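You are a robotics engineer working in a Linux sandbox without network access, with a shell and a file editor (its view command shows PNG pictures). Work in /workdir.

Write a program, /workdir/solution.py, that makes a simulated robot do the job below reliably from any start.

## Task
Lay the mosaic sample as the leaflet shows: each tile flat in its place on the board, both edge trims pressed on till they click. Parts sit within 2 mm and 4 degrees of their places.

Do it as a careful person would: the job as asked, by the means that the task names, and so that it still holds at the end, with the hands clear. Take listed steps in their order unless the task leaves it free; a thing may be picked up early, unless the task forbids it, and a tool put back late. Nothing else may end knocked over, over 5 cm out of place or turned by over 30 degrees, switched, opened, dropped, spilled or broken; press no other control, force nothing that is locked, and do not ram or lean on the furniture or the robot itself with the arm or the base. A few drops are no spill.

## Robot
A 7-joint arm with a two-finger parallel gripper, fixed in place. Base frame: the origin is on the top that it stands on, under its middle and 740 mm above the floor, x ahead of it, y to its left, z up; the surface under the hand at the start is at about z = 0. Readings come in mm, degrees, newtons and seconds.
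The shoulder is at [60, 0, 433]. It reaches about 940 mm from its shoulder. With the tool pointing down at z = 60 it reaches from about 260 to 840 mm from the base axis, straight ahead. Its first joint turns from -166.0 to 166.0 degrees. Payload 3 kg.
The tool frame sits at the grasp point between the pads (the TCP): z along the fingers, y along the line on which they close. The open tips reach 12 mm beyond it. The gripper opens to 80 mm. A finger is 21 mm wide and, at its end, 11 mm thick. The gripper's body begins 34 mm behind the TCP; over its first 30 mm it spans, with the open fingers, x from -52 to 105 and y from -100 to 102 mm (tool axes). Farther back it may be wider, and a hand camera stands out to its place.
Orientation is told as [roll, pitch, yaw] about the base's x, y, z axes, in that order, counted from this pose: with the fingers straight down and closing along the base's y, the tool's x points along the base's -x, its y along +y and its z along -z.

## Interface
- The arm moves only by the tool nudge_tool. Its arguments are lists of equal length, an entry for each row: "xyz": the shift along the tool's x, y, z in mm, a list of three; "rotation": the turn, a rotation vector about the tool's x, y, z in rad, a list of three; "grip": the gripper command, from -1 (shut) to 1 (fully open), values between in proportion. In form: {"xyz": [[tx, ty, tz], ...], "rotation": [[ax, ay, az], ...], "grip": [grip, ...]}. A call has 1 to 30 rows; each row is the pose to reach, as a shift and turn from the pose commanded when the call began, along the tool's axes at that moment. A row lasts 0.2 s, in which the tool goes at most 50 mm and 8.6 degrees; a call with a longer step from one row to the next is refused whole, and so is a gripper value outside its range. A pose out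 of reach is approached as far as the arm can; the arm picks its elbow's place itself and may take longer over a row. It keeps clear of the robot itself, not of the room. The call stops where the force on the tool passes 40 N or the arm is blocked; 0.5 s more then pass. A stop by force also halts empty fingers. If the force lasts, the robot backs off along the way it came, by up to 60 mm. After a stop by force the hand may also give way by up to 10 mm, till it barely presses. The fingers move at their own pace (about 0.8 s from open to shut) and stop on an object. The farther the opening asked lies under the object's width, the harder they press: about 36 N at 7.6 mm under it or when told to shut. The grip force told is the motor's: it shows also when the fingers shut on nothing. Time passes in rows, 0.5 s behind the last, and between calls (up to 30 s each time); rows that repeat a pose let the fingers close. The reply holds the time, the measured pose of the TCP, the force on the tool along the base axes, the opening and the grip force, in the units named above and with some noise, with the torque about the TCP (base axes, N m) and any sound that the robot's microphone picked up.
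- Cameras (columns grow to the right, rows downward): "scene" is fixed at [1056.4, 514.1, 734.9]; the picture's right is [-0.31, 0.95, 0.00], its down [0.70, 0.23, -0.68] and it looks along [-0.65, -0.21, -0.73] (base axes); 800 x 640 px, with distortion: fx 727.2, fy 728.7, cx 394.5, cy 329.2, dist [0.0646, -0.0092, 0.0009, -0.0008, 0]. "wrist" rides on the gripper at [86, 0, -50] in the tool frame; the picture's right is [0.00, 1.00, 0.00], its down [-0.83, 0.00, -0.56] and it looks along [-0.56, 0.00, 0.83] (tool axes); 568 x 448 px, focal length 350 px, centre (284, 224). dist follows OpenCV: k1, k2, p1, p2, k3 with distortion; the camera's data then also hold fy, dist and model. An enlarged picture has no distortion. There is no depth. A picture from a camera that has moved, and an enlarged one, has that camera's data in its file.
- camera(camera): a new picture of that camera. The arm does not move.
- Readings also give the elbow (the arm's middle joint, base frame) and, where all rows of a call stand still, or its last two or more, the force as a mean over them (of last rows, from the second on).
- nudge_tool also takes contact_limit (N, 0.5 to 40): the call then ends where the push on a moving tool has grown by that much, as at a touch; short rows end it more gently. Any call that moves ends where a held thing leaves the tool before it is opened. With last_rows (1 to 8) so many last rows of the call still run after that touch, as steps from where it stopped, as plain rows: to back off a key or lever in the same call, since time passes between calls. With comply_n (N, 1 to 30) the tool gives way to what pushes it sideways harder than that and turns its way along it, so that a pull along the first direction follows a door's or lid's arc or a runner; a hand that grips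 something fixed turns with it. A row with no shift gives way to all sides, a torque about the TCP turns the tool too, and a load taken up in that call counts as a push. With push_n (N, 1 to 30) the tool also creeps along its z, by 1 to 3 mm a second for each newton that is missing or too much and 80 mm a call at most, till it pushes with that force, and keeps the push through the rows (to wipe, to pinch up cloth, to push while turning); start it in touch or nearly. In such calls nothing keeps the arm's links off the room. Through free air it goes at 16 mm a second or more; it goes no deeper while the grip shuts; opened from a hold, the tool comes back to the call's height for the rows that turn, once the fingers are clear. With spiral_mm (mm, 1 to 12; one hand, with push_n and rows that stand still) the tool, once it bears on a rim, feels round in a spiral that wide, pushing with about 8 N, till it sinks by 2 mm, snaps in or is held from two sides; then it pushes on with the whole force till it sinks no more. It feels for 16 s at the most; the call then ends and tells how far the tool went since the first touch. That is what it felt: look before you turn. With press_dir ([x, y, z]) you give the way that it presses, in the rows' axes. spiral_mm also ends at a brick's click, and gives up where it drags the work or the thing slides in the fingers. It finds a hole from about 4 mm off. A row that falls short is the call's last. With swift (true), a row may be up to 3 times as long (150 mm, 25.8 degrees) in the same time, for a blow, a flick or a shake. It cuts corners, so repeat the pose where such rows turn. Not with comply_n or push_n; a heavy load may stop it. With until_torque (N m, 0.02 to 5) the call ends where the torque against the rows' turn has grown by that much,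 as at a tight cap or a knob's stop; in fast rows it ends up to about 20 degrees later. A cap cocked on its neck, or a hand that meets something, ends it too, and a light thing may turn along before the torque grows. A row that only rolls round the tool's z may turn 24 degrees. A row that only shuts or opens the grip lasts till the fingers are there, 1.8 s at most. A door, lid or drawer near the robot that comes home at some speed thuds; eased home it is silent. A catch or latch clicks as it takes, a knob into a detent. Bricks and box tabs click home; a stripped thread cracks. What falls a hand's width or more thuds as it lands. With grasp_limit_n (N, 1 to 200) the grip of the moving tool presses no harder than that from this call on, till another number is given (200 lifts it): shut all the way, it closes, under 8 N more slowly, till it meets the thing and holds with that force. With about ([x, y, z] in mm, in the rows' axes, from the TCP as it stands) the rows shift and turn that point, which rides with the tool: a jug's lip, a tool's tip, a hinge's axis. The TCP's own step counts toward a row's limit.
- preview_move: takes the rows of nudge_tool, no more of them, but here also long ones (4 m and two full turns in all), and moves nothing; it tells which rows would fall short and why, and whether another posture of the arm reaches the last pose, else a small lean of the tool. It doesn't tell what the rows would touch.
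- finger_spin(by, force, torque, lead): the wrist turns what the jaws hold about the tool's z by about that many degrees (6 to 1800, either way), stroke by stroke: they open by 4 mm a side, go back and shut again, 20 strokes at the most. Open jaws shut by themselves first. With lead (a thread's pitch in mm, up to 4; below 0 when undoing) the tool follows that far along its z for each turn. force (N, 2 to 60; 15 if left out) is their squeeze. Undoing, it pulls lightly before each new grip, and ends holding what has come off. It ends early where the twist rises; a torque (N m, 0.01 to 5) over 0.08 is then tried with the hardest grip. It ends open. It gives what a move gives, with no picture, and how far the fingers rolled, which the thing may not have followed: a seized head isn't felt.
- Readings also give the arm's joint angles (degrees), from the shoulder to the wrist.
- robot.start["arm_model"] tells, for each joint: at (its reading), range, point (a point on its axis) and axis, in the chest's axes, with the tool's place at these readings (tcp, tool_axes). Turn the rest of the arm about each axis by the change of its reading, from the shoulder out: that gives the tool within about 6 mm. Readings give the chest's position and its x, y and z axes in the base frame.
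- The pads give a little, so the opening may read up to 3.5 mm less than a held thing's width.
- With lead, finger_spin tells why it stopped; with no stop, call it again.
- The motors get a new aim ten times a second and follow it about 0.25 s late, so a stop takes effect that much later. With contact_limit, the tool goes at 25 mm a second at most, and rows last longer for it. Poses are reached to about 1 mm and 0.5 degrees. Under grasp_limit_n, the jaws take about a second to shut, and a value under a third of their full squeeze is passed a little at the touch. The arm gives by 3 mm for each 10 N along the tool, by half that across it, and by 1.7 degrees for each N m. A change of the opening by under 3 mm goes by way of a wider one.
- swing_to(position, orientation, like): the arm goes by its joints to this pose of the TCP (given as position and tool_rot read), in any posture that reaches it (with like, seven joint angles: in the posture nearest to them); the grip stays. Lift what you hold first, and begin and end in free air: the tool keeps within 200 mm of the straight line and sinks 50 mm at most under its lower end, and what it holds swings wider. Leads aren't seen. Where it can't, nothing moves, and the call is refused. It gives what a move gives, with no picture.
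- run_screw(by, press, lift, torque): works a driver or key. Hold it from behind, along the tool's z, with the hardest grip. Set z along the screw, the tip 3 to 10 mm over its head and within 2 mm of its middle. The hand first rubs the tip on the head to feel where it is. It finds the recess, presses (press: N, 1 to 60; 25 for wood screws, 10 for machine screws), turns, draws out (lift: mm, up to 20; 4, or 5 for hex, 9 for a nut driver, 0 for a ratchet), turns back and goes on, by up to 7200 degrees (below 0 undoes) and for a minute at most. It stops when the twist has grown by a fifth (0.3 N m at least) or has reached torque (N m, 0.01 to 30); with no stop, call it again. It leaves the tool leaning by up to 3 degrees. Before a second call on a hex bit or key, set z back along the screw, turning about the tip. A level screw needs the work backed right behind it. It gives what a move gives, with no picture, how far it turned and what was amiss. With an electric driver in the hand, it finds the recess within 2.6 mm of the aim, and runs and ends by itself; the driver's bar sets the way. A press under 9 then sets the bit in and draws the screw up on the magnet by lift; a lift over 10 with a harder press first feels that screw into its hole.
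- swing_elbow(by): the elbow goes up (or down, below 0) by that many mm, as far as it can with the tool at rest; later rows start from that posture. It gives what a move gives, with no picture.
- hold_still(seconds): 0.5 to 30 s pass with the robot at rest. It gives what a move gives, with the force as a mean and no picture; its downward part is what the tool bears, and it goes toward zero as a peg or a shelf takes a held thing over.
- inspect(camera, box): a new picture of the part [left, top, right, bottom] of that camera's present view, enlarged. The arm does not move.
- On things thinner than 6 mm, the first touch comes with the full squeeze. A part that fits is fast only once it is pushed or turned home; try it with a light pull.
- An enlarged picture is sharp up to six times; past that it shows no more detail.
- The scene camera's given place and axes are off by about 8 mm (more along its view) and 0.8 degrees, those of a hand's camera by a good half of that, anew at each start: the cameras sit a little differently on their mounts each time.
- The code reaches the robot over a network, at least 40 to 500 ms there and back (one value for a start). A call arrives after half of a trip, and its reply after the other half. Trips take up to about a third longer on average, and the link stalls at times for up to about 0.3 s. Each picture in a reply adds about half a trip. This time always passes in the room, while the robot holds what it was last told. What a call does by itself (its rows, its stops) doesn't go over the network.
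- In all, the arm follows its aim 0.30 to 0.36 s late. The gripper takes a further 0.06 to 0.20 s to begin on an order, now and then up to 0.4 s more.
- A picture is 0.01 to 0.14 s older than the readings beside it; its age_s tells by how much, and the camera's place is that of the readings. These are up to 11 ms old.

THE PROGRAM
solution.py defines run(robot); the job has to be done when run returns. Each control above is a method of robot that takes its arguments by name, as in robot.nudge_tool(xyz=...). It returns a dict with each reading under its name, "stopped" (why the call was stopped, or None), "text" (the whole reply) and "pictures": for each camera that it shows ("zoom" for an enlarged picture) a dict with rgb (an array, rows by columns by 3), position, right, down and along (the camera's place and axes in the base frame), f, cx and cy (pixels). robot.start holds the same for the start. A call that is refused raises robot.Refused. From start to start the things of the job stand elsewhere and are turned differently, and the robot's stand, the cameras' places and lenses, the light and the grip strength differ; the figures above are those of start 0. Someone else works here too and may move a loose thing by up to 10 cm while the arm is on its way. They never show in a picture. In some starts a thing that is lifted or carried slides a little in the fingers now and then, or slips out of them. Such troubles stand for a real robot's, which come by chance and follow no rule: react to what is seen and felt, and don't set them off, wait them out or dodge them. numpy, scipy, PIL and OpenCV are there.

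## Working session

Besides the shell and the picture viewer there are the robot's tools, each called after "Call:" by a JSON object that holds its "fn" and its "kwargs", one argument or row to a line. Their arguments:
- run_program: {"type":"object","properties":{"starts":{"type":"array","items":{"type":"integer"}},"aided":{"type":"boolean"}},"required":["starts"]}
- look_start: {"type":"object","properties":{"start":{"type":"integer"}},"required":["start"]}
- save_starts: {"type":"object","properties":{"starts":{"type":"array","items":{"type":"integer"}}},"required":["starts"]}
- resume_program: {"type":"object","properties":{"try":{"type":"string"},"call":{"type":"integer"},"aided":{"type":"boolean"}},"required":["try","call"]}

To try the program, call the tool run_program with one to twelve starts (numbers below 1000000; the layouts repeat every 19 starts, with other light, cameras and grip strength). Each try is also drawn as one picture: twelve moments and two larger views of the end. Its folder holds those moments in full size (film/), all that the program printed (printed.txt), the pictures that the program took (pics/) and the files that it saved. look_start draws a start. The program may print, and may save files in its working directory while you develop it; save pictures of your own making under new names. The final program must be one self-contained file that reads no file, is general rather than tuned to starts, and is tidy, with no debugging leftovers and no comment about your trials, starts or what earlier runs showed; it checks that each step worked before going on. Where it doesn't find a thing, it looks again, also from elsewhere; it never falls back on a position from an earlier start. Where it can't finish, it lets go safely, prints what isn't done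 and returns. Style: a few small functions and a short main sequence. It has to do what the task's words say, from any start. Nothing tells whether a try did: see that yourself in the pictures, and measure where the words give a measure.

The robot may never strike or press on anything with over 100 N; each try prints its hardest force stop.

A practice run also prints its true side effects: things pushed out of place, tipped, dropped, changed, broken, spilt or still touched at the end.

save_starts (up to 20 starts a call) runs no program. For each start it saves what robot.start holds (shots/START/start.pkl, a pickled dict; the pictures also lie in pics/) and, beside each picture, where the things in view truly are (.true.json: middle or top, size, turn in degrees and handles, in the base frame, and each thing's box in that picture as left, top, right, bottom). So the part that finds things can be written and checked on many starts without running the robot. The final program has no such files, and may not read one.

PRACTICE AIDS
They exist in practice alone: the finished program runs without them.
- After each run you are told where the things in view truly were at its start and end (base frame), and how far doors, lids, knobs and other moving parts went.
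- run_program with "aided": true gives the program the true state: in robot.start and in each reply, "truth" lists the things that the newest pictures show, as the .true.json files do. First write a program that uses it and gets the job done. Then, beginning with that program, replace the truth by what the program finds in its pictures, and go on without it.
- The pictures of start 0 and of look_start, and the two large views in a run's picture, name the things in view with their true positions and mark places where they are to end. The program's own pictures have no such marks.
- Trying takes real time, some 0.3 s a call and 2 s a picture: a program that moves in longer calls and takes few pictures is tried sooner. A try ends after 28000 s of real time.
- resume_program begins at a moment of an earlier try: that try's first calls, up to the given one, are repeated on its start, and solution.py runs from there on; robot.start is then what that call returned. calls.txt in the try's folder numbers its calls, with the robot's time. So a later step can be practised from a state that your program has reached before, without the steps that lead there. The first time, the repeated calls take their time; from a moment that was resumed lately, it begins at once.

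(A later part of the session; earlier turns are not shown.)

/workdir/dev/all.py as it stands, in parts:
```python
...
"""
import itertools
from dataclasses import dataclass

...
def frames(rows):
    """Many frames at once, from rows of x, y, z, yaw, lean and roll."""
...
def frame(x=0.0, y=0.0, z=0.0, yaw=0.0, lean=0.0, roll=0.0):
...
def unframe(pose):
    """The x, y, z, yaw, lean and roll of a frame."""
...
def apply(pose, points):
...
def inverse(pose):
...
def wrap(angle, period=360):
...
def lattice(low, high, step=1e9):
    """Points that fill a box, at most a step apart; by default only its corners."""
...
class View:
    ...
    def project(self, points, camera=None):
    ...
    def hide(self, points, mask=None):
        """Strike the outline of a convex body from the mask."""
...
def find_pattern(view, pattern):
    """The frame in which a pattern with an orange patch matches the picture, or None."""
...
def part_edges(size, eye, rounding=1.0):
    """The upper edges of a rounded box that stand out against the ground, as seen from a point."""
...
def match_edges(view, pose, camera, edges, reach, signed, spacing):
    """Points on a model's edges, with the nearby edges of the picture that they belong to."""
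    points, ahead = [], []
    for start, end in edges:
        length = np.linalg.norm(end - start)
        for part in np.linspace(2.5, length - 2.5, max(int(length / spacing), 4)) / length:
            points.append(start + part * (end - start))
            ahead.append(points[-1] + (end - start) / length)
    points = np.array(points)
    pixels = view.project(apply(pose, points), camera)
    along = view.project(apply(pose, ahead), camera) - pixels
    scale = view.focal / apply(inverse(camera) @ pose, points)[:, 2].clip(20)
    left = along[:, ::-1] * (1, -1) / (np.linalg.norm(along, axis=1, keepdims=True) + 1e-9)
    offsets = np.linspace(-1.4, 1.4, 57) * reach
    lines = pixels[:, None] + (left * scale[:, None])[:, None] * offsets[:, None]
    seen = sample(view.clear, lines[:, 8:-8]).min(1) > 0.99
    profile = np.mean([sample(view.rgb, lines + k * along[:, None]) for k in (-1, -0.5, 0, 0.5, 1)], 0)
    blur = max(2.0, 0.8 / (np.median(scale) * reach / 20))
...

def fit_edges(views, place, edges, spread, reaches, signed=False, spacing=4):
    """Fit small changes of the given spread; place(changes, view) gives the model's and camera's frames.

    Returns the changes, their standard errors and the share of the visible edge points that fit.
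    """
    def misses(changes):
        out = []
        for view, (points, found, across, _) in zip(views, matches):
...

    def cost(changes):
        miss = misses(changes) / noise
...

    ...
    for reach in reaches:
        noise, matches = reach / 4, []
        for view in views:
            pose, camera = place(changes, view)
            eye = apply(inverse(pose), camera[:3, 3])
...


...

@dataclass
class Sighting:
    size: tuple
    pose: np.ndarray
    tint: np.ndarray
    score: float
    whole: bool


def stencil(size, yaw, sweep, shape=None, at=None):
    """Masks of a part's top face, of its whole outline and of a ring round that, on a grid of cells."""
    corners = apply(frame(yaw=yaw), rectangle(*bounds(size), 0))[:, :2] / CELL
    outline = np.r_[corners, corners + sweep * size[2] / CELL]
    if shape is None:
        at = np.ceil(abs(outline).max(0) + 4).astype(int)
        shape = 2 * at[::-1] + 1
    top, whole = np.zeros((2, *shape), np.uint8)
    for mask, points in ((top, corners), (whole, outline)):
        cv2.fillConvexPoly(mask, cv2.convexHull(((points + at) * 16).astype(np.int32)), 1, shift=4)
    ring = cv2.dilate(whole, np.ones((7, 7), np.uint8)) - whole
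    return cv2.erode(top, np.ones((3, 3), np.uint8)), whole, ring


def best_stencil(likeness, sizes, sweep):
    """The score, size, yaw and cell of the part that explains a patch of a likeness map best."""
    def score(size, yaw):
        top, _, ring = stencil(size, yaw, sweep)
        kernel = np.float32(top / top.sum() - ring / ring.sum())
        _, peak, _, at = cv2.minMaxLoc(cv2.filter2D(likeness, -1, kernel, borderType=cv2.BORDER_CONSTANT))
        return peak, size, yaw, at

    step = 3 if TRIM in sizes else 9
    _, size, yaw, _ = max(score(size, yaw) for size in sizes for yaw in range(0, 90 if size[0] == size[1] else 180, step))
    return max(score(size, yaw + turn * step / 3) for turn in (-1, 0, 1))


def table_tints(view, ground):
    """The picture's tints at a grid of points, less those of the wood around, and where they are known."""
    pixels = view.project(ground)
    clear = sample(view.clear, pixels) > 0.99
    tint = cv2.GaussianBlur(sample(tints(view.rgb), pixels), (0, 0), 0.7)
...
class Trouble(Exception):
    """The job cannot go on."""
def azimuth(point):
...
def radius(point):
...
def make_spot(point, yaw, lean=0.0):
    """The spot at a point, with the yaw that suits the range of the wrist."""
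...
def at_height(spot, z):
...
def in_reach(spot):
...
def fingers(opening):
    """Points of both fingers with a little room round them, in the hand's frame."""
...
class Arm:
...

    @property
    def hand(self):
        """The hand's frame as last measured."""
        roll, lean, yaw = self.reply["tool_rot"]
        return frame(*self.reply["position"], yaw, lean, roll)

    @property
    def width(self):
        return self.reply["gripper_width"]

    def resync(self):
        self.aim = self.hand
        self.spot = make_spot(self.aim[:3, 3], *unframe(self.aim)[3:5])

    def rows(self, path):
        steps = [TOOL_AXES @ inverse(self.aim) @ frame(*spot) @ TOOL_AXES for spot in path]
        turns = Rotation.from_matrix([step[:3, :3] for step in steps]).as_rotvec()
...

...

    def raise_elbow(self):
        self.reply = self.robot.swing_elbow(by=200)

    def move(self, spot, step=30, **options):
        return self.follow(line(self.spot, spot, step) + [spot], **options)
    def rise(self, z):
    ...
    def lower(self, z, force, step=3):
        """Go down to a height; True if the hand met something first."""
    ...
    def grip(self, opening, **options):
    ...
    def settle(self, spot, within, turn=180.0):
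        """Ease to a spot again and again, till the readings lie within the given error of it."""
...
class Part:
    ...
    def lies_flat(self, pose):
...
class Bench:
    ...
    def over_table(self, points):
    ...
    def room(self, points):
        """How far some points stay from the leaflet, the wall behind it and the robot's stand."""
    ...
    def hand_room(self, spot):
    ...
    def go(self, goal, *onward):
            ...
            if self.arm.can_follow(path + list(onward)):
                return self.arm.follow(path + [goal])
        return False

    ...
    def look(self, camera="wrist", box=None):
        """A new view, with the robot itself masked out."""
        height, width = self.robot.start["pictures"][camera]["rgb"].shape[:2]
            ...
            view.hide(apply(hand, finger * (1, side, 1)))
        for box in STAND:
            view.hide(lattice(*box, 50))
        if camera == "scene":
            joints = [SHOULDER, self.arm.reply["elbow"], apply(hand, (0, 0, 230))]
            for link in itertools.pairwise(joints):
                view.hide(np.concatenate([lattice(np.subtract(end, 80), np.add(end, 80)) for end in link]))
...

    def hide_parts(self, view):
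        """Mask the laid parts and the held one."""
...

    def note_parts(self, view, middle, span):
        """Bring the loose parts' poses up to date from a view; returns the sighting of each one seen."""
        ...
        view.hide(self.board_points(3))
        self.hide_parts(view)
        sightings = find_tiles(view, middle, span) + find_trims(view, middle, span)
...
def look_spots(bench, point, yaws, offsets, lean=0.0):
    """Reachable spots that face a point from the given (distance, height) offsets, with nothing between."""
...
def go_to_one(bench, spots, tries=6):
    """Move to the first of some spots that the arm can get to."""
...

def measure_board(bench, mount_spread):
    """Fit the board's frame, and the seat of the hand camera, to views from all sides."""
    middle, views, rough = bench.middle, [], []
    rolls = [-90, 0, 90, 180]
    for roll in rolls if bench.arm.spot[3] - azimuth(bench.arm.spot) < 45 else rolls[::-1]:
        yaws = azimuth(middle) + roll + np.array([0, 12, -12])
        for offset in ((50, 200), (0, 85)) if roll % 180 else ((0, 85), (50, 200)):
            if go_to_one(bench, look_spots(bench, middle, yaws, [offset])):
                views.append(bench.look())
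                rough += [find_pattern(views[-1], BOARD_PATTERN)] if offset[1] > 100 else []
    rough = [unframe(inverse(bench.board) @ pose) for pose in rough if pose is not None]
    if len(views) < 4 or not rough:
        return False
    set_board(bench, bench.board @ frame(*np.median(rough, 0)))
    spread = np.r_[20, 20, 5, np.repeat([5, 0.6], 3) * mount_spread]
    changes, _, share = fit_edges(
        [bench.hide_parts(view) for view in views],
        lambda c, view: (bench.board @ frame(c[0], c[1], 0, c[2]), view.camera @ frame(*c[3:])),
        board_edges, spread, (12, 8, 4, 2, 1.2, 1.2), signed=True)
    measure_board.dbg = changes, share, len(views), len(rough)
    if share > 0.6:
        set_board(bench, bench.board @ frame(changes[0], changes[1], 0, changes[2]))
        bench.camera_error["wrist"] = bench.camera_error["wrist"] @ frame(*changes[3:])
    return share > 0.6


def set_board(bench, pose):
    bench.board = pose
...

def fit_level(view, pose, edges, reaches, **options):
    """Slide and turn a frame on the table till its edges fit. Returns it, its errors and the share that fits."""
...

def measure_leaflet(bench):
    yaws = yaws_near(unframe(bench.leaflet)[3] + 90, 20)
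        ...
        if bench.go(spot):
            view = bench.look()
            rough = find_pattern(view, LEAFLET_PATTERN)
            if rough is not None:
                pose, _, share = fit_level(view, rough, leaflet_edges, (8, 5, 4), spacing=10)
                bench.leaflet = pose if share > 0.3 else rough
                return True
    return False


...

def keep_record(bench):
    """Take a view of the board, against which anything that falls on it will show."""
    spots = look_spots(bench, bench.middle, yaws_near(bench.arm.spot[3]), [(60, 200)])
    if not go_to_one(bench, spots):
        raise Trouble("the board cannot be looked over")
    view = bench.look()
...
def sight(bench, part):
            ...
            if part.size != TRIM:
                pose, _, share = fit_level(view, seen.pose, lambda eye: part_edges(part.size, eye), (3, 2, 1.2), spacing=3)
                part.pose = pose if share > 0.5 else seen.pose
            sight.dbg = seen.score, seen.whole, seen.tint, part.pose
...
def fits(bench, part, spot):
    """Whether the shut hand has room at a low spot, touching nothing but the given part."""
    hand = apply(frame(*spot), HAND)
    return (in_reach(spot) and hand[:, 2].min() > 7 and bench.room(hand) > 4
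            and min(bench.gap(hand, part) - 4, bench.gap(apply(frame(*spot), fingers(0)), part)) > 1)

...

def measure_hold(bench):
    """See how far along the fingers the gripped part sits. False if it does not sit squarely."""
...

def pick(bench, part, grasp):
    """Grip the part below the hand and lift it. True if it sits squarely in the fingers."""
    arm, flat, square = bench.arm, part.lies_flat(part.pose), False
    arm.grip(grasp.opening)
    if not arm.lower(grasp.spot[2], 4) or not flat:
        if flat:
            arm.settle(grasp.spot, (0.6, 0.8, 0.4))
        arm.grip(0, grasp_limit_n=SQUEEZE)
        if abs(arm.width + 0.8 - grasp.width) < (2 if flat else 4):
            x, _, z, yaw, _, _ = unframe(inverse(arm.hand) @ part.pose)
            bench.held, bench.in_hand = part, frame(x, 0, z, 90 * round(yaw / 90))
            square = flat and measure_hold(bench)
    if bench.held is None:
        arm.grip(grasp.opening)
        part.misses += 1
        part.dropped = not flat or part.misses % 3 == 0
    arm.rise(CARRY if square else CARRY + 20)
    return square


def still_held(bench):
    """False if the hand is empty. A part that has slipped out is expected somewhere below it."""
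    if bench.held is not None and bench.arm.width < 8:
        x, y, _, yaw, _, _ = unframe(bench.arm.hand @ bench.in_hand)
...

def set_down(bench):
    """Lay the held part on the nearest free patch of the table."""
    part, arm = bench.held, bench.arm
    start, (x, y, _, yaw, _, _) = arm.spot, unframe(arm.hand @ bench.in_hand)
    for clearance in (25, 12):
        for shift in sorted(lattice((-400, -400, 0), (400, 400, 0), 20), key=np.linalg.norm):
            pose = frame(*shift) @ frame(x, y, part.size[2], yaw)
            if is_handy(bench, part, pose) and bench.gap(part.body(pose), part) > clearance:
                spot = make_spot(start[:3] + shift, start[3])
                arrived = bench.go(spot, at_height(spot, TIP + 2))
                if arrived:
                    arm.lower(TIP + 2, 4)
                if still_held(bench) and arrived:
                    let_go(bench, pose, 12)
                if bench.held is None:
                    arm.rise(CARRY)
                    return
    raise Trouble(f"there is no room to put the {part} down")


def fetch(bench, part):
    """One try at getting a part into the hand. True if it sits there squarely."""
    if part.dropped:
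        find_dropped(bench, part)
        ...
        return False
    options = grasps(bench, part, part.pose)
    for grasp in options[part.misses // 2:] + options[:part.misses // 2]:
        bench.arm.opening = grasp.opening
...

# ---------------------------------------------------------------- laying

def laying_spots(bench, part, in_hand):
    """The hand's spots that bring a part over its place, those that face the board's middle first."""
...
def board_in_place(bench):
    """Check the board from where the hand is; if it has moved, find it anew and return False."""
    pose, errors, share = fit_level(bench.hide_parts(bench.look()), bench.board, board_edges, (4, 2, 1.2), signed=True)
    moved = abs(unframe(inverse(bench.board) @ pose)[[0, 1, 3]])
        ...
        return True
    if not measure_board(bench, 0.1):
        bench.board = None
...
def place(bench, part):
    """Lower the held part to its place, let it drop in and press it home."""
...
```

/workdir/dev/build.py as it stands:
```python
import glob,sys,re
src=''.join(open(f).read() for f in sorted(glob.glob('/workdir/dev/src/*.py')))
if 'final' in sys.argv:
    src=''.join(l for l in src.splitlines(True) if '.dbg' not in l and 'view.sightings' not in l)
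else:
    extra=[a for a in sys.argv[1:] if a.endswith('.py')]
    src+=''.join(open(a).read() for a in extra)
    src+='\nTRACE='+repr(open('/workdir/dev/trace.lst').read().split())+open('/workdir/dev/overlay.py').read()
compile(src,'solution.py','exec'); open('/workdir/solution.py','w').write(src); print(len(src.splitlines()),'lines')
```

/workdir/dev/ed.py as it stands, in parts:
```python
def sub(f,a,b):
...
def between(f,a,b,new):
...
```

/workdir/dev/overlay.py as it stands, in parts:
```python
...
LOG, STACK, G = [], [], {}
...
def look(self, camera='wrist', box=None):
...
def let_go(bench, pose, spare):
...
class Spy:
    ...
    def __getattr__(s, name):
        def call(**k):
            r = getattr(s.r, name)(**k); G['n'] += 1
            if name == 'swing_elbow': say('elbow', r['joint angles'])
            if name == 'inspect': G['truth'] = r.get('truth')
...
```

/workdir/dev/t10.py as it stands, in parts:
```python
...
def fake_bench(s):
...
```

View /workdir/v/a.png

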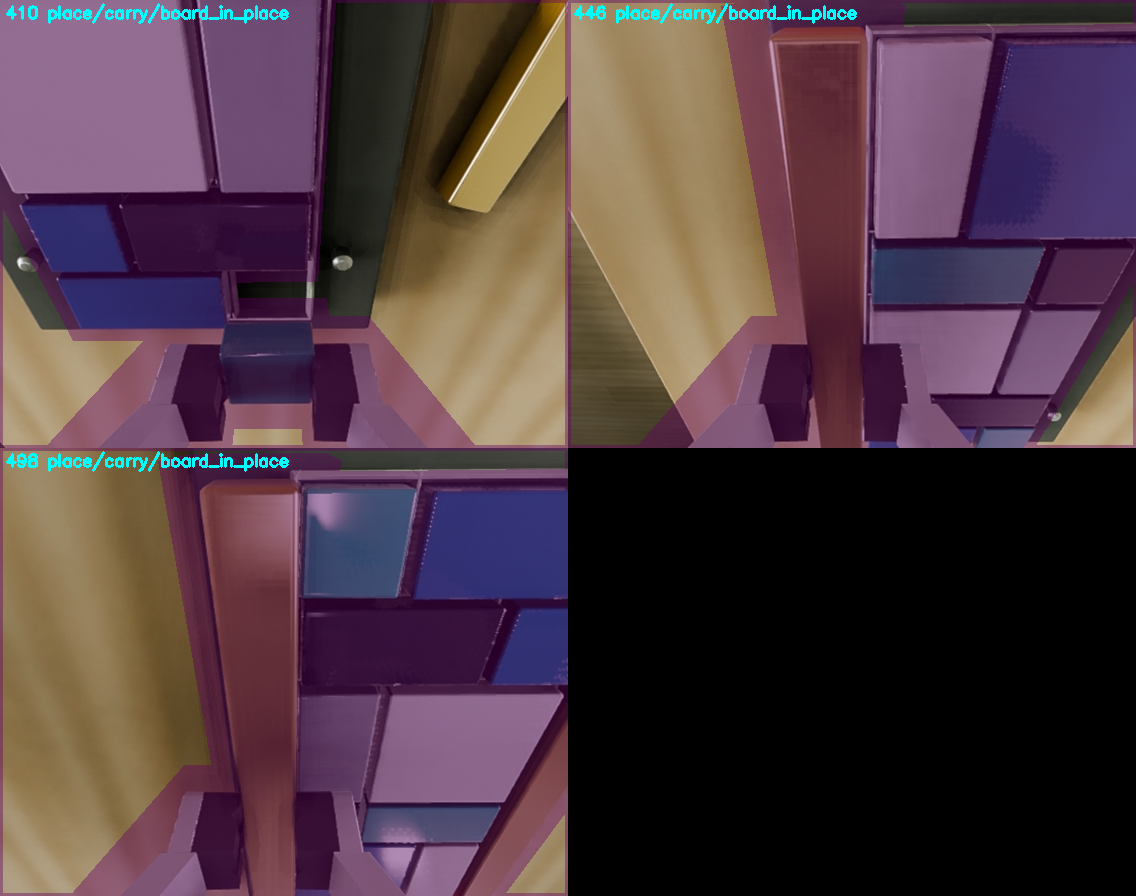

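```bash
cd /workdir/dev; cat > p1.py <<'E'

def run(robot):
    arm=Arm(robot); arm.opening=0
    B=frame(403,-250,0,-3)
    s=make_spot(apply(B,(0,85,60)),87)
    arm.move(s); arm.lower(17,4)
    for k in range(3):
        arm.move(arm.spot+np.r_[B[:3,1]*-8,0,0],2,contact_limit=12); print(arm.reply['position'],arm.reply['contact_force'],arm.reply['stopped'])
    arm.move(at_height(s,17),3); arm.rise(100)
E
cat src/*.py p1.py > ../solution.py
```

```text
(no output)
```

Call:
{"fn": "resume_program", "kwargs": {
  "try": "015_start1",
  "call": 280
}}

```text
start 1: the program ran to its end; ended at 419 s after 7 calls; force stops 0; side effects: none; picture: runs/017_start1/film.png
truly, at the start (base frame, mm): sample board middle [403.0, -250.0, 11.0], turned -3.0 degrees; large mosaic tile middle [675.0, -310.0, 5.0], turned 93.0 degrees; long mosaic tile middle [199.0, -307.0, 5.0], turned -165.0 degrees; small mosaic tile middle [307.0, -356.0, 5.0], turned -42.0 degrees; long mosaic tile middle [237.0, -228.0, 5.0], turned -42.0 degrees; long mosaic tile middle [574.0, -259.0, 5.0], turned 38.0 degrees; large mosaic tile middle [149.0, -196.0, 5.0], turned -69.0 degrees; long mosaic tile middle [275.0, -45.0, 5.0], turned -44.0 degrees; small mosaic tile middle [342.0, -5.0, 5.0], turned 147.0 degrees; small mosaic tile middle [764.0, -241.0, 5.0], turned 140.0 degrees; long mosaic tile middle [755.0, -145.0, 5.0], turned -19.0 degrees; edge trim middle [451.0, -78.0, 6.0], turned 5.0 degrees; edge trim middle [624.0, -87.0, 6.0], turned 105.0 degrees; leaflet middle [463.0, 166.0, 133.0], turned 8.0 degrees
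truly, at the end (base frame, mm): sample board middle [403.0, -257.0, 11.0], turned -3.0 degrees; large mosaic tile middle [351.0, -241.0, 21.0], turned 177.0 degrees; long mosaic tile middle [349.0, -280.0, 21.0], turned 177.0 degrees; small mosaic tile middle [391.0, -230.0, 21.0], turned -3.0 degrees; long mosaic tile middle [389.0, -269.0, 21.0], turned -93.0 degrees; long mosaic tile middle [429.0, -232.0, 21.0], turned -3.0 degrees; large mosaic tile middle [427.0, -271.0, 21.0], turned 177.0 degrees; long mosaic tile middle [275.0, -45.0, 5.0], turned -44.0 degrees; small mosaic tile middle [342.0, -5.0, 5.0], turned 147.0 degrees; small mosaic tile middle [764.0, -241.0, 5.0], turned 140.0 degrees; long mosaic tile middle [755.0, -145.0, 5.0], turned -19.0 degrees; edge trim middle [451.0, -78.0, 6.0], turned 5.0 degrees; edge trim middle [624.0, -87.0, 6.0], turned 105.0 degrees; leaflet middle [463.0, 166.0, 133.0], turned 8.0 degrees
[405.4, -171.9, 17.0] [-0.6, 1.1, 0.3] None
[405.5, -177.8, 17.4] [1.5, 6.5, 0.4] None
[405.7, -184.8, 18.2] [0.9, 8.4, 2.6] None
```

```bash
cd /workdir/dev; cat ed.py; cat > e1.py <<'E'
from ed import *
sub('10_kit','import itertools\n','import copy\nimport itertools\n')
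# --- edges: pairs of view and model
between('50_edges','def fit_edges(','    def cost(changes):','''def fit_edges(looks, place, spread, reaches, signed=False, spacing=4):
    """Fit small changes to (view, edges) pairs; place(changes, view) gives the model's and camera's frames.

    Returns the changes, their standard errors and the share of the visible edge points that fit.
    """
    def misses(changes):
        out = []
        for (view, _), (points, found, across, _) in zip(looks, matches):
            pose, camera = place(changes, view)
            out.append(((view.project(apply(pose, points), camera) - found) * across).sum(1))
        return np.concatenate(out)

''')
sub('50_edges','        for view in views:\n','        for view, edges in looks:\n')
# --- arm
between('70_arm','    def raise_elbow(self):','    def move(self','''    @property
    def twisted(self):
        """Whether the elbow has wandered sideways, where it costs reach and may meet the wall."""
        return abs(self.reply["joint angles"][2]) > 20

    def untwist(self):
        heading = azimuth(self.spot)
        self.reply = self.robot.swing_elbow(by=200)
        try:
            self.reply = self.robot.swing_to(position=self.reply["position"], orientation=self.reply["tool_rot"],
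                                             like=[heading, 15, 0, 145, 0, 20, heading - self.spot[3]])
        except self.robot.Refused:
            pass
        self.resync()

''')
sub('80_bench','''                return self.arm.follow(path + [goal])
''','''                arrived = self.arm.follow(path + [goal])
                if arrived and self.arm.twisted and goal[2] > 160 and self.hand_room(goal) > 70:
                    self.arm.untwist()
                return arrived
''')
sub('80_bench','"""A new view, with the robot itself masked out."""','"""A new view, with the robot itself and what it holds masked out."""')
sub('80_bench','''        for box in STAND:
            view.hide(lattice(*box, 50))
''','''        for box in STAND:
            view.hide(lattice(*box, 50))
        if self.held is not None:
            view.hide(self.held.body(hand @ self.in_hand, 4))
''')
between('80_bench','    def hide_parts(self','    def note_parts(','''    def hide_laid(self, view):
        for part in self.parts:
            if part.laid:
                view.hide(part.body(margin=2))
        return view

    def laid_edges(self, eye):
        """The edges of the laid tiles that stand out against the joints, in the board's frame."""
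        return [apply(part.place, edge) for part in self.parts if part.laid and part.colour not in ("black", "gold")
                for edge in part_edges(part.size, apply(inverse(part.place), eye))]

''')
sub('80_bench','self.hide_parts(view)','self.hide_laid(view)')
# --- look
between('85_look','def measure_board(','def set_board(','''def measure_board(bench, mount_spread):
    """Fit the board's frame, and the seat of the hand camera, to views from all sides."""
    views, rolls = [], [-90, 0, 90, 180]
    for roll in rolls if bench.arm.spot[3] - azimuth(bench.arm.spot) < 45 else rolls[::-1]:
        for offset in ((50, 200), (0, 85)) if roll % 180 or not views else ((0, 85), (50, 200)):
            yaws = azimuth(bench.middle) + roll + np.array([0, 12, -12])
            if go_to_one(bench, look_spots(bench, bench.middle, yaws, [offset])):
                views.append(bench.look())
    rough = [find_pattern(view, BOARD_PATTERN) for view in views if view.camera[2, 3] > 200]
    rough = [unframe(inverse(bench.board) @ pose) for pose in rough if pose is not None]
    if len(views) < 4 or not rough:
        return False
    set_board(bench, bench.board @ frame(*np.median(rough, 0)))
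    changes, _, share = fit_edges(
        [(bench.hide_laid(view), board_edges) for view in views],
        lambda c, view: (bench.board @ frame(c[0], c[1], 0, c[2]), view.camera @ frame(*c[3:])),
        np.r_[20, 20, 5, np.repeat([5, 0.6], 3) * mount_spread], (12, 8, 4, 2, 1.2, 1.2), signed=True)
    measure_board.dbg = changes, share, len(views), len(rough)
    if share > 0.6:
        set_board(bench, bench.board @ frame(changes[0], changes[1], 0, changes[2]))
        bench.camera_error["wrist"] = bench.camera_error["wrist"] @ frame(*changes[3:])
    return share > 0.6


''')
between('85_look','def fit_level(','def measure_leaflet(','''def fit_level(looks, pose, reaches, **options):
    """Slide and turn a frame on the table till its edges fit. Returns it, its errors and the share that fits."""
    changes, errors, share = fit_edges(looks, lambda c, view: (pose @ frame(c[0], c[1], 0, c[2]), view.camera),
                                       np.ones(3) * reaches[0], reaches, **options)
    return pose @ frame(changes[0], changes[1], 0, changes[2]), errors, share


''')
sub('85_look','fit_level(view, rough, leaflet_edges, (8','fit_level([(view, leaflet_edges)], rough, (8')
sub('85_look','''                pose, _, share = fit_level(view, seen.pose, lambda eye: part_edges(part.size, eye), (3, 2, 1.2), spacing=3)
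''','''                looks = [(view, lambda eye: part_edges(part.size, eye))]
                pose, _, share = fit_level(looks, seen.pose, (3, 2, 1.2), spacing=3)
''')
# --- job
between('90_job','@dataclass\nclass Grasp','def measure_hold(','''@dataclass
class Grasp:
    spot: np.ndarray
    opening: float
    width: float = None          # what the fingers should close to; unknown for a rough pinch


def low_spot(point, yaw, lean):
    """The spot over a point in which the lowest corner of the fingertips is as high as that point."""
    corner = apply(frame(lean=lean), (10.5 * np.sign(lean), 0, -TIP))
    return make_spot(at_height(point, point[2] - corner[2]), yaw, lean)


def fits(bench, part, spot, opening, margin=0.0):
    """Whether the hand has room at a low spot, touching nothing but the given part."""
    further = spot + np.r_[margin * frame(yaw=azimuth(spot))[:3, 0], 0, 0]
    hand, tips = (apply(frame(*spot), points) for points in (HAND, fingers(opening)))
    return (in_reach(spot) and in_reach(further) and hand[:, 2].min() > 7 and bench.room(hand) > 6 + margin
            and bench.gap(tips, part) > 0.7 + margin / 3 and bench.gap(hand, part) > 5)


def grasps(bench, part, pose, margin=0.0):
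    """The square grips on a part that lies flat at a pose, best first. A trim is held so that one end shows."""
    aside, depth = (-14, 5.0) if part.size == TRIM else (0, 6.5)
    found = []
    for quarter, spare in itertools.product((0, 2) if part.size == TRIM else range(4), (14, 8)):
        turned, width = pose @ frame(yaw=90 * quarter) @ frame(aside, 0, -depth), part.size[1 - quarter % 2]
        spot = low_spot(turned[:3, 3], unframe(turned)[3], 0)
        if fits(bench, part, spot, width + spare, margin):
            gap = bench.gap(apply(frame(*spot), fingers(width + spare)), part)
            cost = abs(spot[3] - bench.arm.spot[3]) / 180 + (width > part.size[1]) + 30 / bench.hand_room(spot)
            found.append((cost + (14 - spare) / 3 + 10 / (gap + 3), Grasp(spot, width + spare, width)))
    return [grasp for _, grasp in sorted(found, key=lambda option: option[0])]


def pinches(bench, part):
    """Rough grips, good enough to move a part: off its middle, askew or leaning. The plainest come first."""
    options = itertools.product((0, 12, -12, 20, -20, 28, -24), (0,) if part.size == TRIM else (0, 15, -15, 30, -30, 45),
                                (0, 0.2, -0.2, 0.36, -0.36), range(4))
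    for lean, twist, aside, quarter in sorted(options, key=lambda o: abs(o[0]) / 10 + abs(o[1]) / 12 + 7 * abs(o[2])):
        length = part.size[quarter % 2]
        turned = part.pose @ frame(yaw=90 * quarter) @ frame(aside * length, yaw=twist)
        yaw = unframe(turned)[3]
        body = apply(inverse(frame(*turned[:3, 3], yaw)), part.body())
        width = 2 * abs(body[abs(body[:, 0]) < 15, 1]).max()
        if width > 72 or (0.5 - abs(aside)) * length < 7:
            continue
        top = turned[2, 3] - abs(turned[2, 1]) * width / 2
        for spare, depth in itertools.product((14, 8), (7.5, 6, 4.5, 3)):
            spot = low_spot(at_height(turned[:3, 3], max(top - depth, 2.5)), yaw, lean)
            if fits(bench, part, spot, width + spare):
                yield Grasp(spot, width + spare)
                break


def is_handy(bench, part, pose):
    """Whether a part at that pose would lie well on the table, where it is easy to grip."""
    return (bench.over_table(part.body(pose)) and radius(pose[:3, 3]) > 260
            and bench.room(part.body(pose)) > 20 and bool(grasps(bench, part, pose, 15)))


def pushes(bench, part):
    """Paths along which the shut fingers shove a part over the table, to where it is easy to grip."""
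    for distance, quarter in itertools.product((50, 75, 100, 130), range(4)):
        facing = part.pose @ frame(yaw=90 * quarter)
        way = np.linspace(0, distance, 12)[:, None] * facing[:3, 0]
        swept = np.concatenate([part.body() + shift for shift in way[1:]])
        if is_handy(bench, part, frame(*way[-1]) @ part.pose) and bench.gap(swept, part) > 3 and bench.room(swept) > 8:
            behind = at_height(apply(facing, (-part.size[quarter % 2] / 2 - 15, 0, 0)), 2.5)
            for lean, turn in itertools.product((0, 8, -8, 14, -14), (0, 180)):
                path = [low_spot(behind + shift, unframe(facing)[3] + turn, lean) for shift in way]
                if all(fits(bench, part, spot, 0) for spot in path):
                    yield path


def shove(bench, part):
    """Push a part that cannot be gripped out of its corner."""
    arm = bench.arm
    arm.opening = 0
    for path in itertools.islice(pushes(bench, part), 10):
        if bench.go(at_height(path[0], path[0][2] + 20), *path):
            arm.grip(0)
            if not arm.lower(path[0][2], 4):
                arm.follow(path, contact_limit=8)
                part.pose = frame(*(arm.spot - path[0])[:2]) @ part.pose
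            arm.rise(CARRY)
            return


''')
between('90_job','def pick(','def still_held(','''def pick(bench, part, grasp):
    """Grip the part below the hand and lift it. True if it sits squarely in the fingers."""
    arm, rough, square = bench.arm, grasp.width is None, False
    arm.grip(grasp.opening)
    if not arm.lower(grasp.spot[2], 4) or not part.lies_flat(part.pose):
        if not rough:
            arm.settle(grasp.spot, (0.6, 0.8, 0.4))
        arm.grip(0, grasp_limit_n=SQUEEZE)
        if arm.width > 11:
            bench.held, bench.in_hand = part, inverse(arm.hand) @ part.pose
        if arm.width > 11 and not rough and abs(arm.width + 0.8 - grasp.width) < 2:
            x, _, z, yaw, _, _ = unframe(bench.in_hand)
            bench.in_hand = frame(x, 0, z, 90 * round(yaw / 90))
            square = measure_hold(bench)
    if bench.held is None:
        arm.grip(grasp.opening)
        part.misses += 1
        part.dropped = not part.lies_flat(part.pose) or part.misses % 3 == 0
    arm.rise(max(CARRY, grasp.spot[2] + 35))
    return square


''')
between('90_job','def set_down(','def fetch(','''def set_down(bench):
    """Lay the held part on a free patch of the table, near by and well within reach."""
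    part, arm = bench.held, bench.arm
    start, (x, y, _, yaw, _, _) = arm.spot, unframe(arm.hand @ bench.in_hand)
    shifts = sorted((shift for shift in lattice((-400, -400, 0), (400, 400, 0), 20) if np.linalg.norm(shift) > 30),
                    key=lambda shift: np.linalg.norm(shift) + 2 * max(abs(radius(start[:3] + shift) - 510) - 190, 0))
    for clearance, shift in itertools.product((25, 12), shifts):
        pose = frame(*shift) @ frame(x, y, part.size[2], yaw)
        spot = low_spot(at_height(start[:3] + shift, 1.5), *start[3:])
        if (is_handy(bench, part, pose) and bench.gap(part.body(pose), part) > clearance
                and fits(bench, part, spot, arm.width + 20)):
            arrived = bench.go(at_height(spot, start[2]), spot)
            if arrived:
                arm.lower(spot[2], 4)
            if still_held(bench) and arrived:
                let_go(bench, pose, 14)
            if bench.held is None:
                arm.rise(CARRY)
                return
    raise Trouble(f"there is no room to put the {part} down")


''')
between('90_job','    options = grasps(bench, part, part.pose)\n','\n\n# ---------------------------------------------------------------- laying','''    square = grasps(bench, part, part.pose) if part.lies_flat(part.pose) else []
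    for grasp in itertools.islice(itertools.chain(square, pinches(bench, part)), part.misses // 2, 40):
        bench.arm.opening = min(grasp.opening, 80)
        if bench.go(at_height(grasp.spot, grasp.spot[2] + 24), grasp.spot):
            return pick(bench, part, grasp)
    if part.lies_flat(part.pose):
        shove(bench, part)
    return False
''')
between('90_job','    pose, errors, share = fit_level(bench.hide_parts','    if not measure_board(bench, 0.1):','''    view = bench.look()
    looks = [(bench.hide_laid(copy.deepcopy(view)), board_edges), (view, bench.laid_edges)]
    pose, errors, share = fit_level(looks, bench.board, (4, 2, 1.2), signed=True)
    moved = abs(unframe(inverse(bench.board) @ pose)[[0, 1, 3]])
    board_in_place.dbg = moved, errors, share
    if share > 0.6 and (moved < 1 + 2 * errors).all():
        return True
''')
sub('90_job','''            keep_record(bench)
            return
''','''            keep_record(bench)
            return
        if bench.arm.twisted:
            bench.go(bench.record[0])
''')
sub('50_edges','''    points = np.array(points)
    pixels =''','''    if not points:
        return np.zeros((0, 3)), np.zeros((0, 2)), np.zeros((0, 2)), 0
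    points = np.array(points)
    pixels =''')
E
python3 e1.py; sed -i 's/ drag / shove /' trace.lst; sed -i "s/if name == 'swing_elbow': say('elbow', r\['joint angles'\])/if name == 'swing_to' and abs(r['joint angles'][2]) > 20: say('swing', r['joint angles'])/" overlay.py; python3 build.py
cat > t11.py <<'E'
from t10 import *
for s in map(int,sys.argv[1:]) if sys.argv[1:] else range(19):
    b=fake_bench(s); out=[]
    print(s,'wall from shoulder %.0f'%(LEAFLET_DEPTH+30-apply(inverse(b.leaflet),SHOULDER)[1]))
    for i,p in enumerate(b.parts):
        if not grasps(b,p,p.pose):
            t=time.time(); G=list(itertools.islice(pinches(b,p),8)); c=p.pose[:3,3]
            if G:
                g=G[0]; q=unframe(inverse(p.pose)@frame(*g.spot)); res='pinch n%d off %s twist %.0f lean %.0f rel %.0f open %.0f'%(len(G),q[:2].round(),wrap(q[3],90),g.spot[4],g.spot[3]-azimuth(g.spot),g.opening)
                class A(Arm):
                    def __init__(s): s.spot=at_height(g.spot,CARRY); s.reply=dict(position=s.spot[:3],tool_rot=[0,s.spot[4],s.spot[3]],gripper_width=g.opening-14)
                    def can_follow(s,p): return True
                    def follow(s,p,**k): s.spot=p[-1]; return True
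                    twisted=False
                old=b.arm; b.arm=A(); b.held=p; b.in_hand=inverse(frame(*g.spot))@p.pose
                try: set_down(b); res+=' -> %s r%.0f'%((p.pose[:2,3]-c[:2]).round(),radius(p.pose[:3,3]))
                except Trouble as e: res+=' NOROOM'; b.held=None
                b.arm=old
            else:
                P=list(itertools.islice(pushes(b,p),4)); res='push n%d lean %.0f d %.0f'%(len(P),P[0][0][4],np.linalg.norm(P[0][-1][:2]-P[0][0][:2])) if P else 'NONE'
            print('  ',i,p,c[:2].round(),'r%.0f'%radius(c),res,'%.1fs'%(time.time()-t))
        p.laid=True; p.pose=b.board@p.place
E
python3 t11.py
```

```text
def sub(f,a,b):
    s=open('/workdir/dev/src/'+f).read(); assert s.count(a)==1,(f,a,s.count(a)); open('/workdir/dev/src/'+f,'w').write(s.replace(a,b))
def between(f,a,b,new):
    s=open('/workdir/dev/src/'+f).read(); i=s.index(a); j=len(s) if b is None else s.index(b,i); open('/workdir/dev/src/'+f,'w').write(s[:i]+new+s[j:])
1423 lines
0 wall from shoulder 444Traceback (most recent call last):
  File "/workdir/dev/e1.py", line 2, in <module>
    sub('10_kit','import itertools\n','import copy\nimport itertools\n')
    ~~~^^^^^^^^^^^^^^^^^^^^^^^^^^^^^^^^^^^^^^^^^^^^^^^^^^^^^^^^^^^^^^^^^
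  File "/workdir/dev/ed.py", line 2, in sub
    s=open('/workdir/dev/src/'+f).read(); assert s.count(a)==1,(f,a,s.count(a)); open('/workdir/dev/src/'+f,'w').write(s.replace(a,b))
      ~~~~^^^^^^^^^^^^^^^^^^^^^^^
FileNotFoundError: [Errno 2] No such file or directory: '/workdir/dev/src/10_kit'
Traceback (most recent call last):
  File "/workdir/dev/t11.py", line 7, in <module>
    t=time.time(); G=list(itertools.islice(pinches(b,p),8)); c=p.pose[:3,3]
                                           ^^^^^^^
NameError: name 'pinches' is not defined
```

```bash
cd /workdir/dev; cp -r src src_v2; sed -i "s#'/workdir/dev/src/'+f#'/workdir/dev/src/'+f.removesuffix('.py')+'.py'#g" ed.py; python3 e1.py && python3 build.py && python3 t11.py
```

```text
1449 lines
0 wall from shoulder 444
   9 teal small tile [570. 632.] r812 pinch n2 off [0. 0.] twist -15 lean -24 rel 10 open 42 NOROOM 38.1s
   10 gold edge trim [407. 533.] r636 push n3 lean -14 d 75 1.8s
1 wall from shoulder 235
   6 blue small tile [342.  -5.] r282 pinch n8 off [-0.  0.] twist 15 lean 0 rel 73 open 42 -> [140. -20.] r423 2.4s
2 wall from shoulder 276
   1 blue large tile [ 846. -112.] r794 pinch n8 off [0. 0.] twist 0 lean -20 rel 36 open 63 -> [-100.  120.] r686 3.8s
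   5 grey long tile [ 808. -258.] r791 pinch n8 off [0. 0.] twist 0 lean 20 rel 199 open 63 -> [-100.  180.] r653 4.6s
3 wall from shoulder 407
   3 black small tile [691. 468.] r786 pinch n8 off [0. 0.] twist 0 lean 12 rel 168 open 37 -> [-60. -60.] r702 0.5s
   9 teal small tile [675. 519.] r805 pinch n8 off [-0.  0.] twist 0 lean 20 rel 158 open 37 -> [-80. -60.] r705 1.1s
   11 gold edge trim [346. 447.] r531 pinch n8 off [66. -0.] twist 0 lean 0 rel -15 open 28 -> [  0. -40.] r497 1.3s
4 wall from shoulder 224
   1 blue large tile [ 786. -360.] r810 pinch n8 off [0. 0.] twist -0 lean -24 rel 19 open 63 NOROOM 40.5s
   6 blue small tile [ 175. -170.] r205 pinch n8 off [ 0. -0.] twist 0 lean -12 rel 181 open 37 -> [  60. -100.] r322 1.5s
   10 gold edge trim [630. -97.] r578 pinch n8 off [37.  0.] twist 0 lean 0 rel 34 open 28 -> [  80. -100.] r679 2.2s
5 wall from shoulder 213
   2 teal long tile [ 124. -163.] r175 pinch n8 off [-10.  -0.] twist 0 lean -20 rel 145 open 37 -> [  40. -120.] r302 6.3s
   6 blue small tile [  53. -231.] r231 pinch n8 off [-0. -0.] twist 0 lean 12 rel 30 open 37 -> [100. -60.] r305 0.7s
   7 black long tile [ -23. -197.] r214 pinch n7 off [-0.  0.] twist -15 lean 0 rel 187 open 67 -> [140. -80.] r283 7.5s
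6 wall from shoulder 310
   5 grey long tile [229.  26.] r171 pinch n8 off [0. 0.] twist -15 lean 0 rel 191 open 67 -> [100.  20.] r273 4.1s
   10 gold edge trim [171. 173.] r206 NONE 1.0s
7 wall from shoulder 384
   0 white long tile [185. 176.] r216 pinch n7 off [-10.   0.] twist -0 lean -20 rel 147 open 37 -> [  0. 100.] r303 6.6s
   8 blue long tile [638. 529.] r784 pinch n8 off [0. 0.] twist -0 lean 12 rel 192 open 37 -> [-60. -60.] r699 0.7s
   11 gold edge trim [593. 264.] r595 pinch n8 off [66.  0.] twist 0 lean 0 rel 22 open 28 -> [-120.  180.] r606 5.7s
8 wall from shoulder 309
   0 white long tile [176. 157.] r195 NONE 6.5s
   7 black long tile [234. 217.] r278 pinch n8 off [0. 0.] twist 0 lean -12 rel 156 open 63 -> [60.  0.] r319 1.5s
9 wall from shoulder 334
   3 black small tile [695. 524.] r823 NONE 2.5s
   9 teal small tile [701. 430.] r772 pinch n8 off [-0. -0.] twist 0 lean 12 rel 199 open 37 -> [-60. -40.] r700 0.5s
10 wall from shoulder 583
   3 black small tile [264. 569.] r604 pinch n8 off [ 0. -0.] twist 0 lean 12 rel 195 open 37 -> [  0. -40.] r567 0.6s
   5 grey long tile [582. 621.] r811 pinch n8 off [ 0. -0.] twist 0 lean 28 rel 195 open 37 -> [-160.  -20.] r702 4.1s
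   8 blue long tile [626. 553.] r791 pinch n8 off [0. 0.] twist -0 lean 12 rel 163 open 37 -> [-200.   60.] r714 4.6s
   9 teal small tile [495. 651.] r783 pinch n8 off [0. 0.] twist -0 lean 12 rel 200 open 37 -> [-80. -60.] r689 0.9s
   11 gold edge trim [376. 663.] r734 pinch n8 off [-37.   0.] twist -0 lean 0 rel 185 open 28 -> [  0. -40.] r699 0.3s
11 wall from shoulder 276
   0 white long tile [212. -70.] r167 pinch n8 off [-0.  0.] twist 15 lean -12 rel 172 open 67 -> [140. -80.] r328 4.7s
   3 black small tile [ 804. -297.] r801 pinch n8 off [ 0. -0.] twist 0 lean 20 rel 197 open 31 -> [-100.   20.] r701 1.1s
   5 grey long tile [ 838. -151.] r793 pinch n8 off [-0.  0.] twist 0 lean 20 rel 193 open 37 -> [-100.  -20.] r699 0.8s
   8 blue long tile [ 784. -243.] r764 pinch n8 off [0. 0.] twist 0 lean 12 rel 150 open 37 -> [-60.  20.] r700 0.3s
   11 gold edge trim [505. -32.] r446 pinch n8 off [37.  0.] twist -0 lean 20 rel 194 open 28 -> [  0. -40.] r451 1.0s
12 wall from shoulder 178
   3 black small tile [484. -73.] r430 pinch n8 off [0. 0.] twist 0 lean 20 rel -72 open 31 -> [ 20. -40.] r458 2.3s
   8 blue long tile [ 838. -300.] r834 NONE 2.8s
13 wall from shoulder 147
   0 white long tile [749. 359.] r777 pinch n8 off [0. 0.] twist -0 lean 12 rel 143 open 63 -> [-80. -20.] r697 0.5s
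   5 grey long tile [ 53. 276.] r276 pinch n8 off [-0. -0.] twist 0 lean -12 rel 195 open 37 -> [20. 40.] r316 0.9s
   11 gold edge trim [381. 104.] r337 NONE 1.3s
14 wall from shoulder 306
   9 teal small tile [ 416. -697.] r783 pinch n8 off [-0.  0.] twist -0 lean 12 rel 178 open 37 -> [-20.  80.] r703 0.6s
   10 gold edge trim [ 101. -221.] r225 pinch n8 off [0. 0.] twist 0 lean 12 rel 35 open 28 -> [ 60. -80.] r317 0.5s
15 wall from shoulder 227
   5 grey long tile [233. 154.] r232 pinch n8 off [ 0. -0.] twist -0 lean -12 rel 178 open 37 -> [40. 80.] r316 1.4s
   11 gold edge trim [456.  51.] r399 NONE 1.7s
16 wall from shoulder 519
   0 white long tile [222. -13.] r163 pinch n8 off [0. 0.] twist 15 lean 0 rel 164 open 67 -> [320.   0.] r482 10.2s
   2 teal long tile [179. 125.] r173 pinch n4 off [-10.   0.] twist 0 lean -20 rel 141 open 37 -> [140.  20.] r297 6.6s
   7 black long tile [247. 225.] r293 pinch n8 off [ 0. -0.] twist 0 lean 12 rel 162 open 37 -> [40.  0.] r320 0.8s
17 wall from shoulder 306
   9 teal small tile [ 847. -128.] r797 pinch n8 off [0. 0.] twist 0 lean 20 rel 139 open 37 -> [-100.    0.] r699 0.7s
18 wall from shoulder 417
   6 blue small tile [157. -47.] r108 NONE 1.4s
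   7 black long tile [204.  23.] r146 pinch n8 off [0. 0.] twist -15 lean -12 rel 185 open 67 -> [160.  80.] r321 3.2s
   8 blue long tile [850.  62.] r792 pinch n8 off [0. 0.] twist -0 lean 20 rel 163 open 37 -> [-100.  -40.] r690 1.2s
```

```bash
cd /workdir/dev; cat > e2.py <<'E'
from ed import *
sub('70_arm','< 702','< 709')
between('90_job','def pinches(','def is_handy(','''def pinches(bench, part):
    """Rough grips, good enough to move a part: off its middle, askew or leaning. The plainest come first."""
    twists = np.arange(-15, 16, 7.5) if part.size == TRIM else np.arange(-45, 45, 7.5)
    options = itertools.product((0, 12, -12, 20, -20, -24, 28, 34), twists, np.linspace(-1, 1, 5), range(4))
    for lean, twist, aside, quarter in sorted(options, key=lambda o: abs(o[0]) / 10 + abs(o[1]) / 12 + 2.5 * abs(o[2])):
        turned = part.pose @ frame(yaw=90 * quarter) @ frame(aside * (part.size[quarter % 2] / 2.2 - 6), yaw=twist)
        yaw = unframe(turned)[3]
        body = apply(inverse(frame(*turned[:3, 3], yaw)), part.body())
        width = 2 * abs(body[abs(body[:, 0]) < 15, 1]).max()
        top = turned[2, 3] - abs(turned[2, 1]) * width / 2
        depths = (7.5,) if part.lies_flat(part.pose) else (7.5, 6, 4.5, 3)
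        for depth, spare in itertools.product(depths, (14, 8)) if width < 72 else ():
            spot = low_spot(at_height(turned[:3, 3], max(top - depth, SKIM)), yaw, lean)
            if fits(bench, part, spot, width + spare):
                yield Grasp(spot, width + spare)
                break


''')
sub('90_job','laid tiles\n','laid tiles\nSKIM = 2.5           # the fingertips keep this far above the table\n')
sub('90_job','- 15, 0, 0)), 2.5)','- 16, 0, 0)), SKIM)')
sub('90_job','for lean, turn in itertools.product((0, 8, -8, 14, -14), (0, 180)):','for lean, turn in itertools.product((0, 10, -10, 20, -20), (0, 180, 14, -14, 166, 194)):')
sub('90_job','start[:3] + shift, 1.5)','start[:3] + shift, SKIM)')
sub('90_job','''        if (is_handy(bench, part, pose) and bench.gap(part.body(pose), part) > clearance
                and fits(bench, part, spot, arm.width + 20)):''','''        if (bench.gap(part.body(pose), part) > clearance and is_handy(bench, part, pose)
                and fits(bench, part, spot, arm.width + 20)):''')
sub('90_job','''    hand, tips = (apply(frame(*spot), points) for points in (HAND, fingers(opening)))
    return (in_reach(spot) and in_reach(further) and hand[:, 2].min() > 7 and bench.room(hand) > 6 + margin
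            and bench.gap(tips, part) > 0.7 + margin / 3 and bench.gap(hand, part) > 5)''','''    hand = apply(frame(*spot), HAND)
    return (hand[:, 2].min() > 7 and in_reach(spot) and in_reach(further) and bench.room(hand) > 6 + margin
            and bench.gap(apply(frame(*spot), fingers(opening)), part) > 0.7 + margin / 3 and bench.gap(hand, part) > 5)''')
E
python3 e2.py; python3 t11.py 0 4 6 7 8 9 12 13 15 18; python3 - <<'E'
from t10 import *
b=fake_bench(7)
for p in b.parts[:11]: p.laid=True; p.pose=b.board@p.place
p=b.parts[11]
for q in (0,180):
    t=p.pose@frame(yaw=q)@frame(-14,0,-5); s=low_spot(t[:3,3],unframe(t)[3],0); print(s,in_reach(s),b.gap(apply(frame(*s),fingers(28)),p),b.gap(apply(frame(*s),fingers(22)),p),b.gap(p.body(),p))
E
```

```text
0 wall from shoulder 444
   9 teal small tile [570. 632.] r812 pinch n8 off [0. 0.] twist 0 lean -24 rel 25 open 37 -> [ -60. -100.] r697 1.1s
   10 gold edge trim [407. 533.] r636 push n3 lean -20 d 75 4.7s
4 wall from shoulder 224
   1 blue large tile [ 786. -360.] r810 pinch n8 off [0. 0.] twist -0 lean 20 rel 199 open 63 -> [-80.  40.] r721 1.6s
   6 blue small tile [ 175. -170.] r205 pinch n8 off [ 0. -0.] twist 0 lean -12 rel 181 open 37 -> [  60. -100.] r322 1.0s
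   10 gold edge trim [630. -97.] r578 pinch n8 off [39.  0.] twist 0 lean 0 rel 34 open 28 -> [  80. -100.] r679 1.3s
6 wall from shoulder 310
   5 grey long tile [229.  26.] r171 pinch n8 off [0. 0.] twist -8 lean 0 rel 199 open 66 -> [100.  20.] r273 1.2s
   10 gold edge trim [171. 173.] r206 pinch n8 off [78. -0.] twist 7 lean 20 rel 31 open 32 -> [100.   0.] r273 4.6s
7 wall from shoulder 384
   0 white long tile [185. 176.] r216 pinch n8 off [-8.  0.] twist -0 lean -20 rel 147 open 37 -> [  0. 100.] r303 3.7s
   8 blue long tile [638. 529.] r784 pinch n8 off [0. 0.] twist -0 lean 12 rel 192 open 37 -> [-60. -60.] r699 0.6s
   11 gold edge trim [593. 264.] r595 pinch n8 off [39.  0.] twist -7 lean 0 rel 196 open 31 -> [-120.  180.] r606 2.6s
8 wall from shoulder 309
   0 white long tile [176. 157.] r195 NONE 9.9s
   7 black long tile [234. 217.] r278 pinch n8 off [0. 0.] twist 0 lean -12 rel 156 open 63 -> [60.  0.] r319 0.9s
9 wall from shoulder 334
   3 black small tile [695. 524.] r823 pinch n8 off [0. 0.] twist 0 lean 28 rel 169 open 37 -> [-120.  -60.] r693 1.8s
   9 teal small tile [701. 430.] r772 pinch n8 off [-0. -0.] twist 0 lean 12 rel 109 open 37 -> [-60. -40.] r700 0.4s
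12 wall from shoulder 178
   3 black small tile [484. -73.] r430 pinch n6 off [-4.  0.] twist 0 lean 28 rel -72 open 31 -> [ 20. -40.] r458 13.6s
   8 blue long tile [ 838. -300.] r834 pinch n8 off [8. 0.] twist 7 lean 34 rel 153 open 41 -> [-120.   40.] r708 4.0s
13 wall from shoulder 147
   0 white long tile [749. 359.] r777 pinch n8 off [0. 0.] twist -0 lean 12 rel 143 open 63 -> [-80. -20.] r697 0.5s
   5 grey long tile [ 53. 276.] r276 pinch n8 off [-0. -0.] twist -7 lean 0 rel 187 open 40 -> [20. 40.] r316 0.8s
   11 gold edge trim [381. 104.] r337 NONE 3.8s
15 wall from shoulder 227
   5 grey long tile [233. 154.] r232 pinch n8 off [ 0. -0.] twist -7 lean 0 rel 171 open 40 -> [40. 80.] r316 0.7s
   11 gold edge trim [456.  51.] r399 push n1 lean -20 d 75 4.1s
18 wall from shoulder 417
   6 blue small tile [157. -47.] r108 NONE 5.1s
   7 black long tile [204.  23.] r146 pinch n8 off [0. 0.] twist -15 lean -12 rel 185 open 67 -> [160.  80.] r321 1.6s
   8 blue long tile [850.  62.] r792 pinch n8 off [0. 0.] twist -0 lean 12 rel 163 open 37 -> [-100.  -40.] r690 0.6s
[584.19 253.12  18.    51.     0.  ] True 10.301797603126198 13.127765001177195 27.51050112763264
[601.81 274.88  18.   231.     0.  ] False 5.165995043781697 7.963265641177004 27.51050112763264
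```

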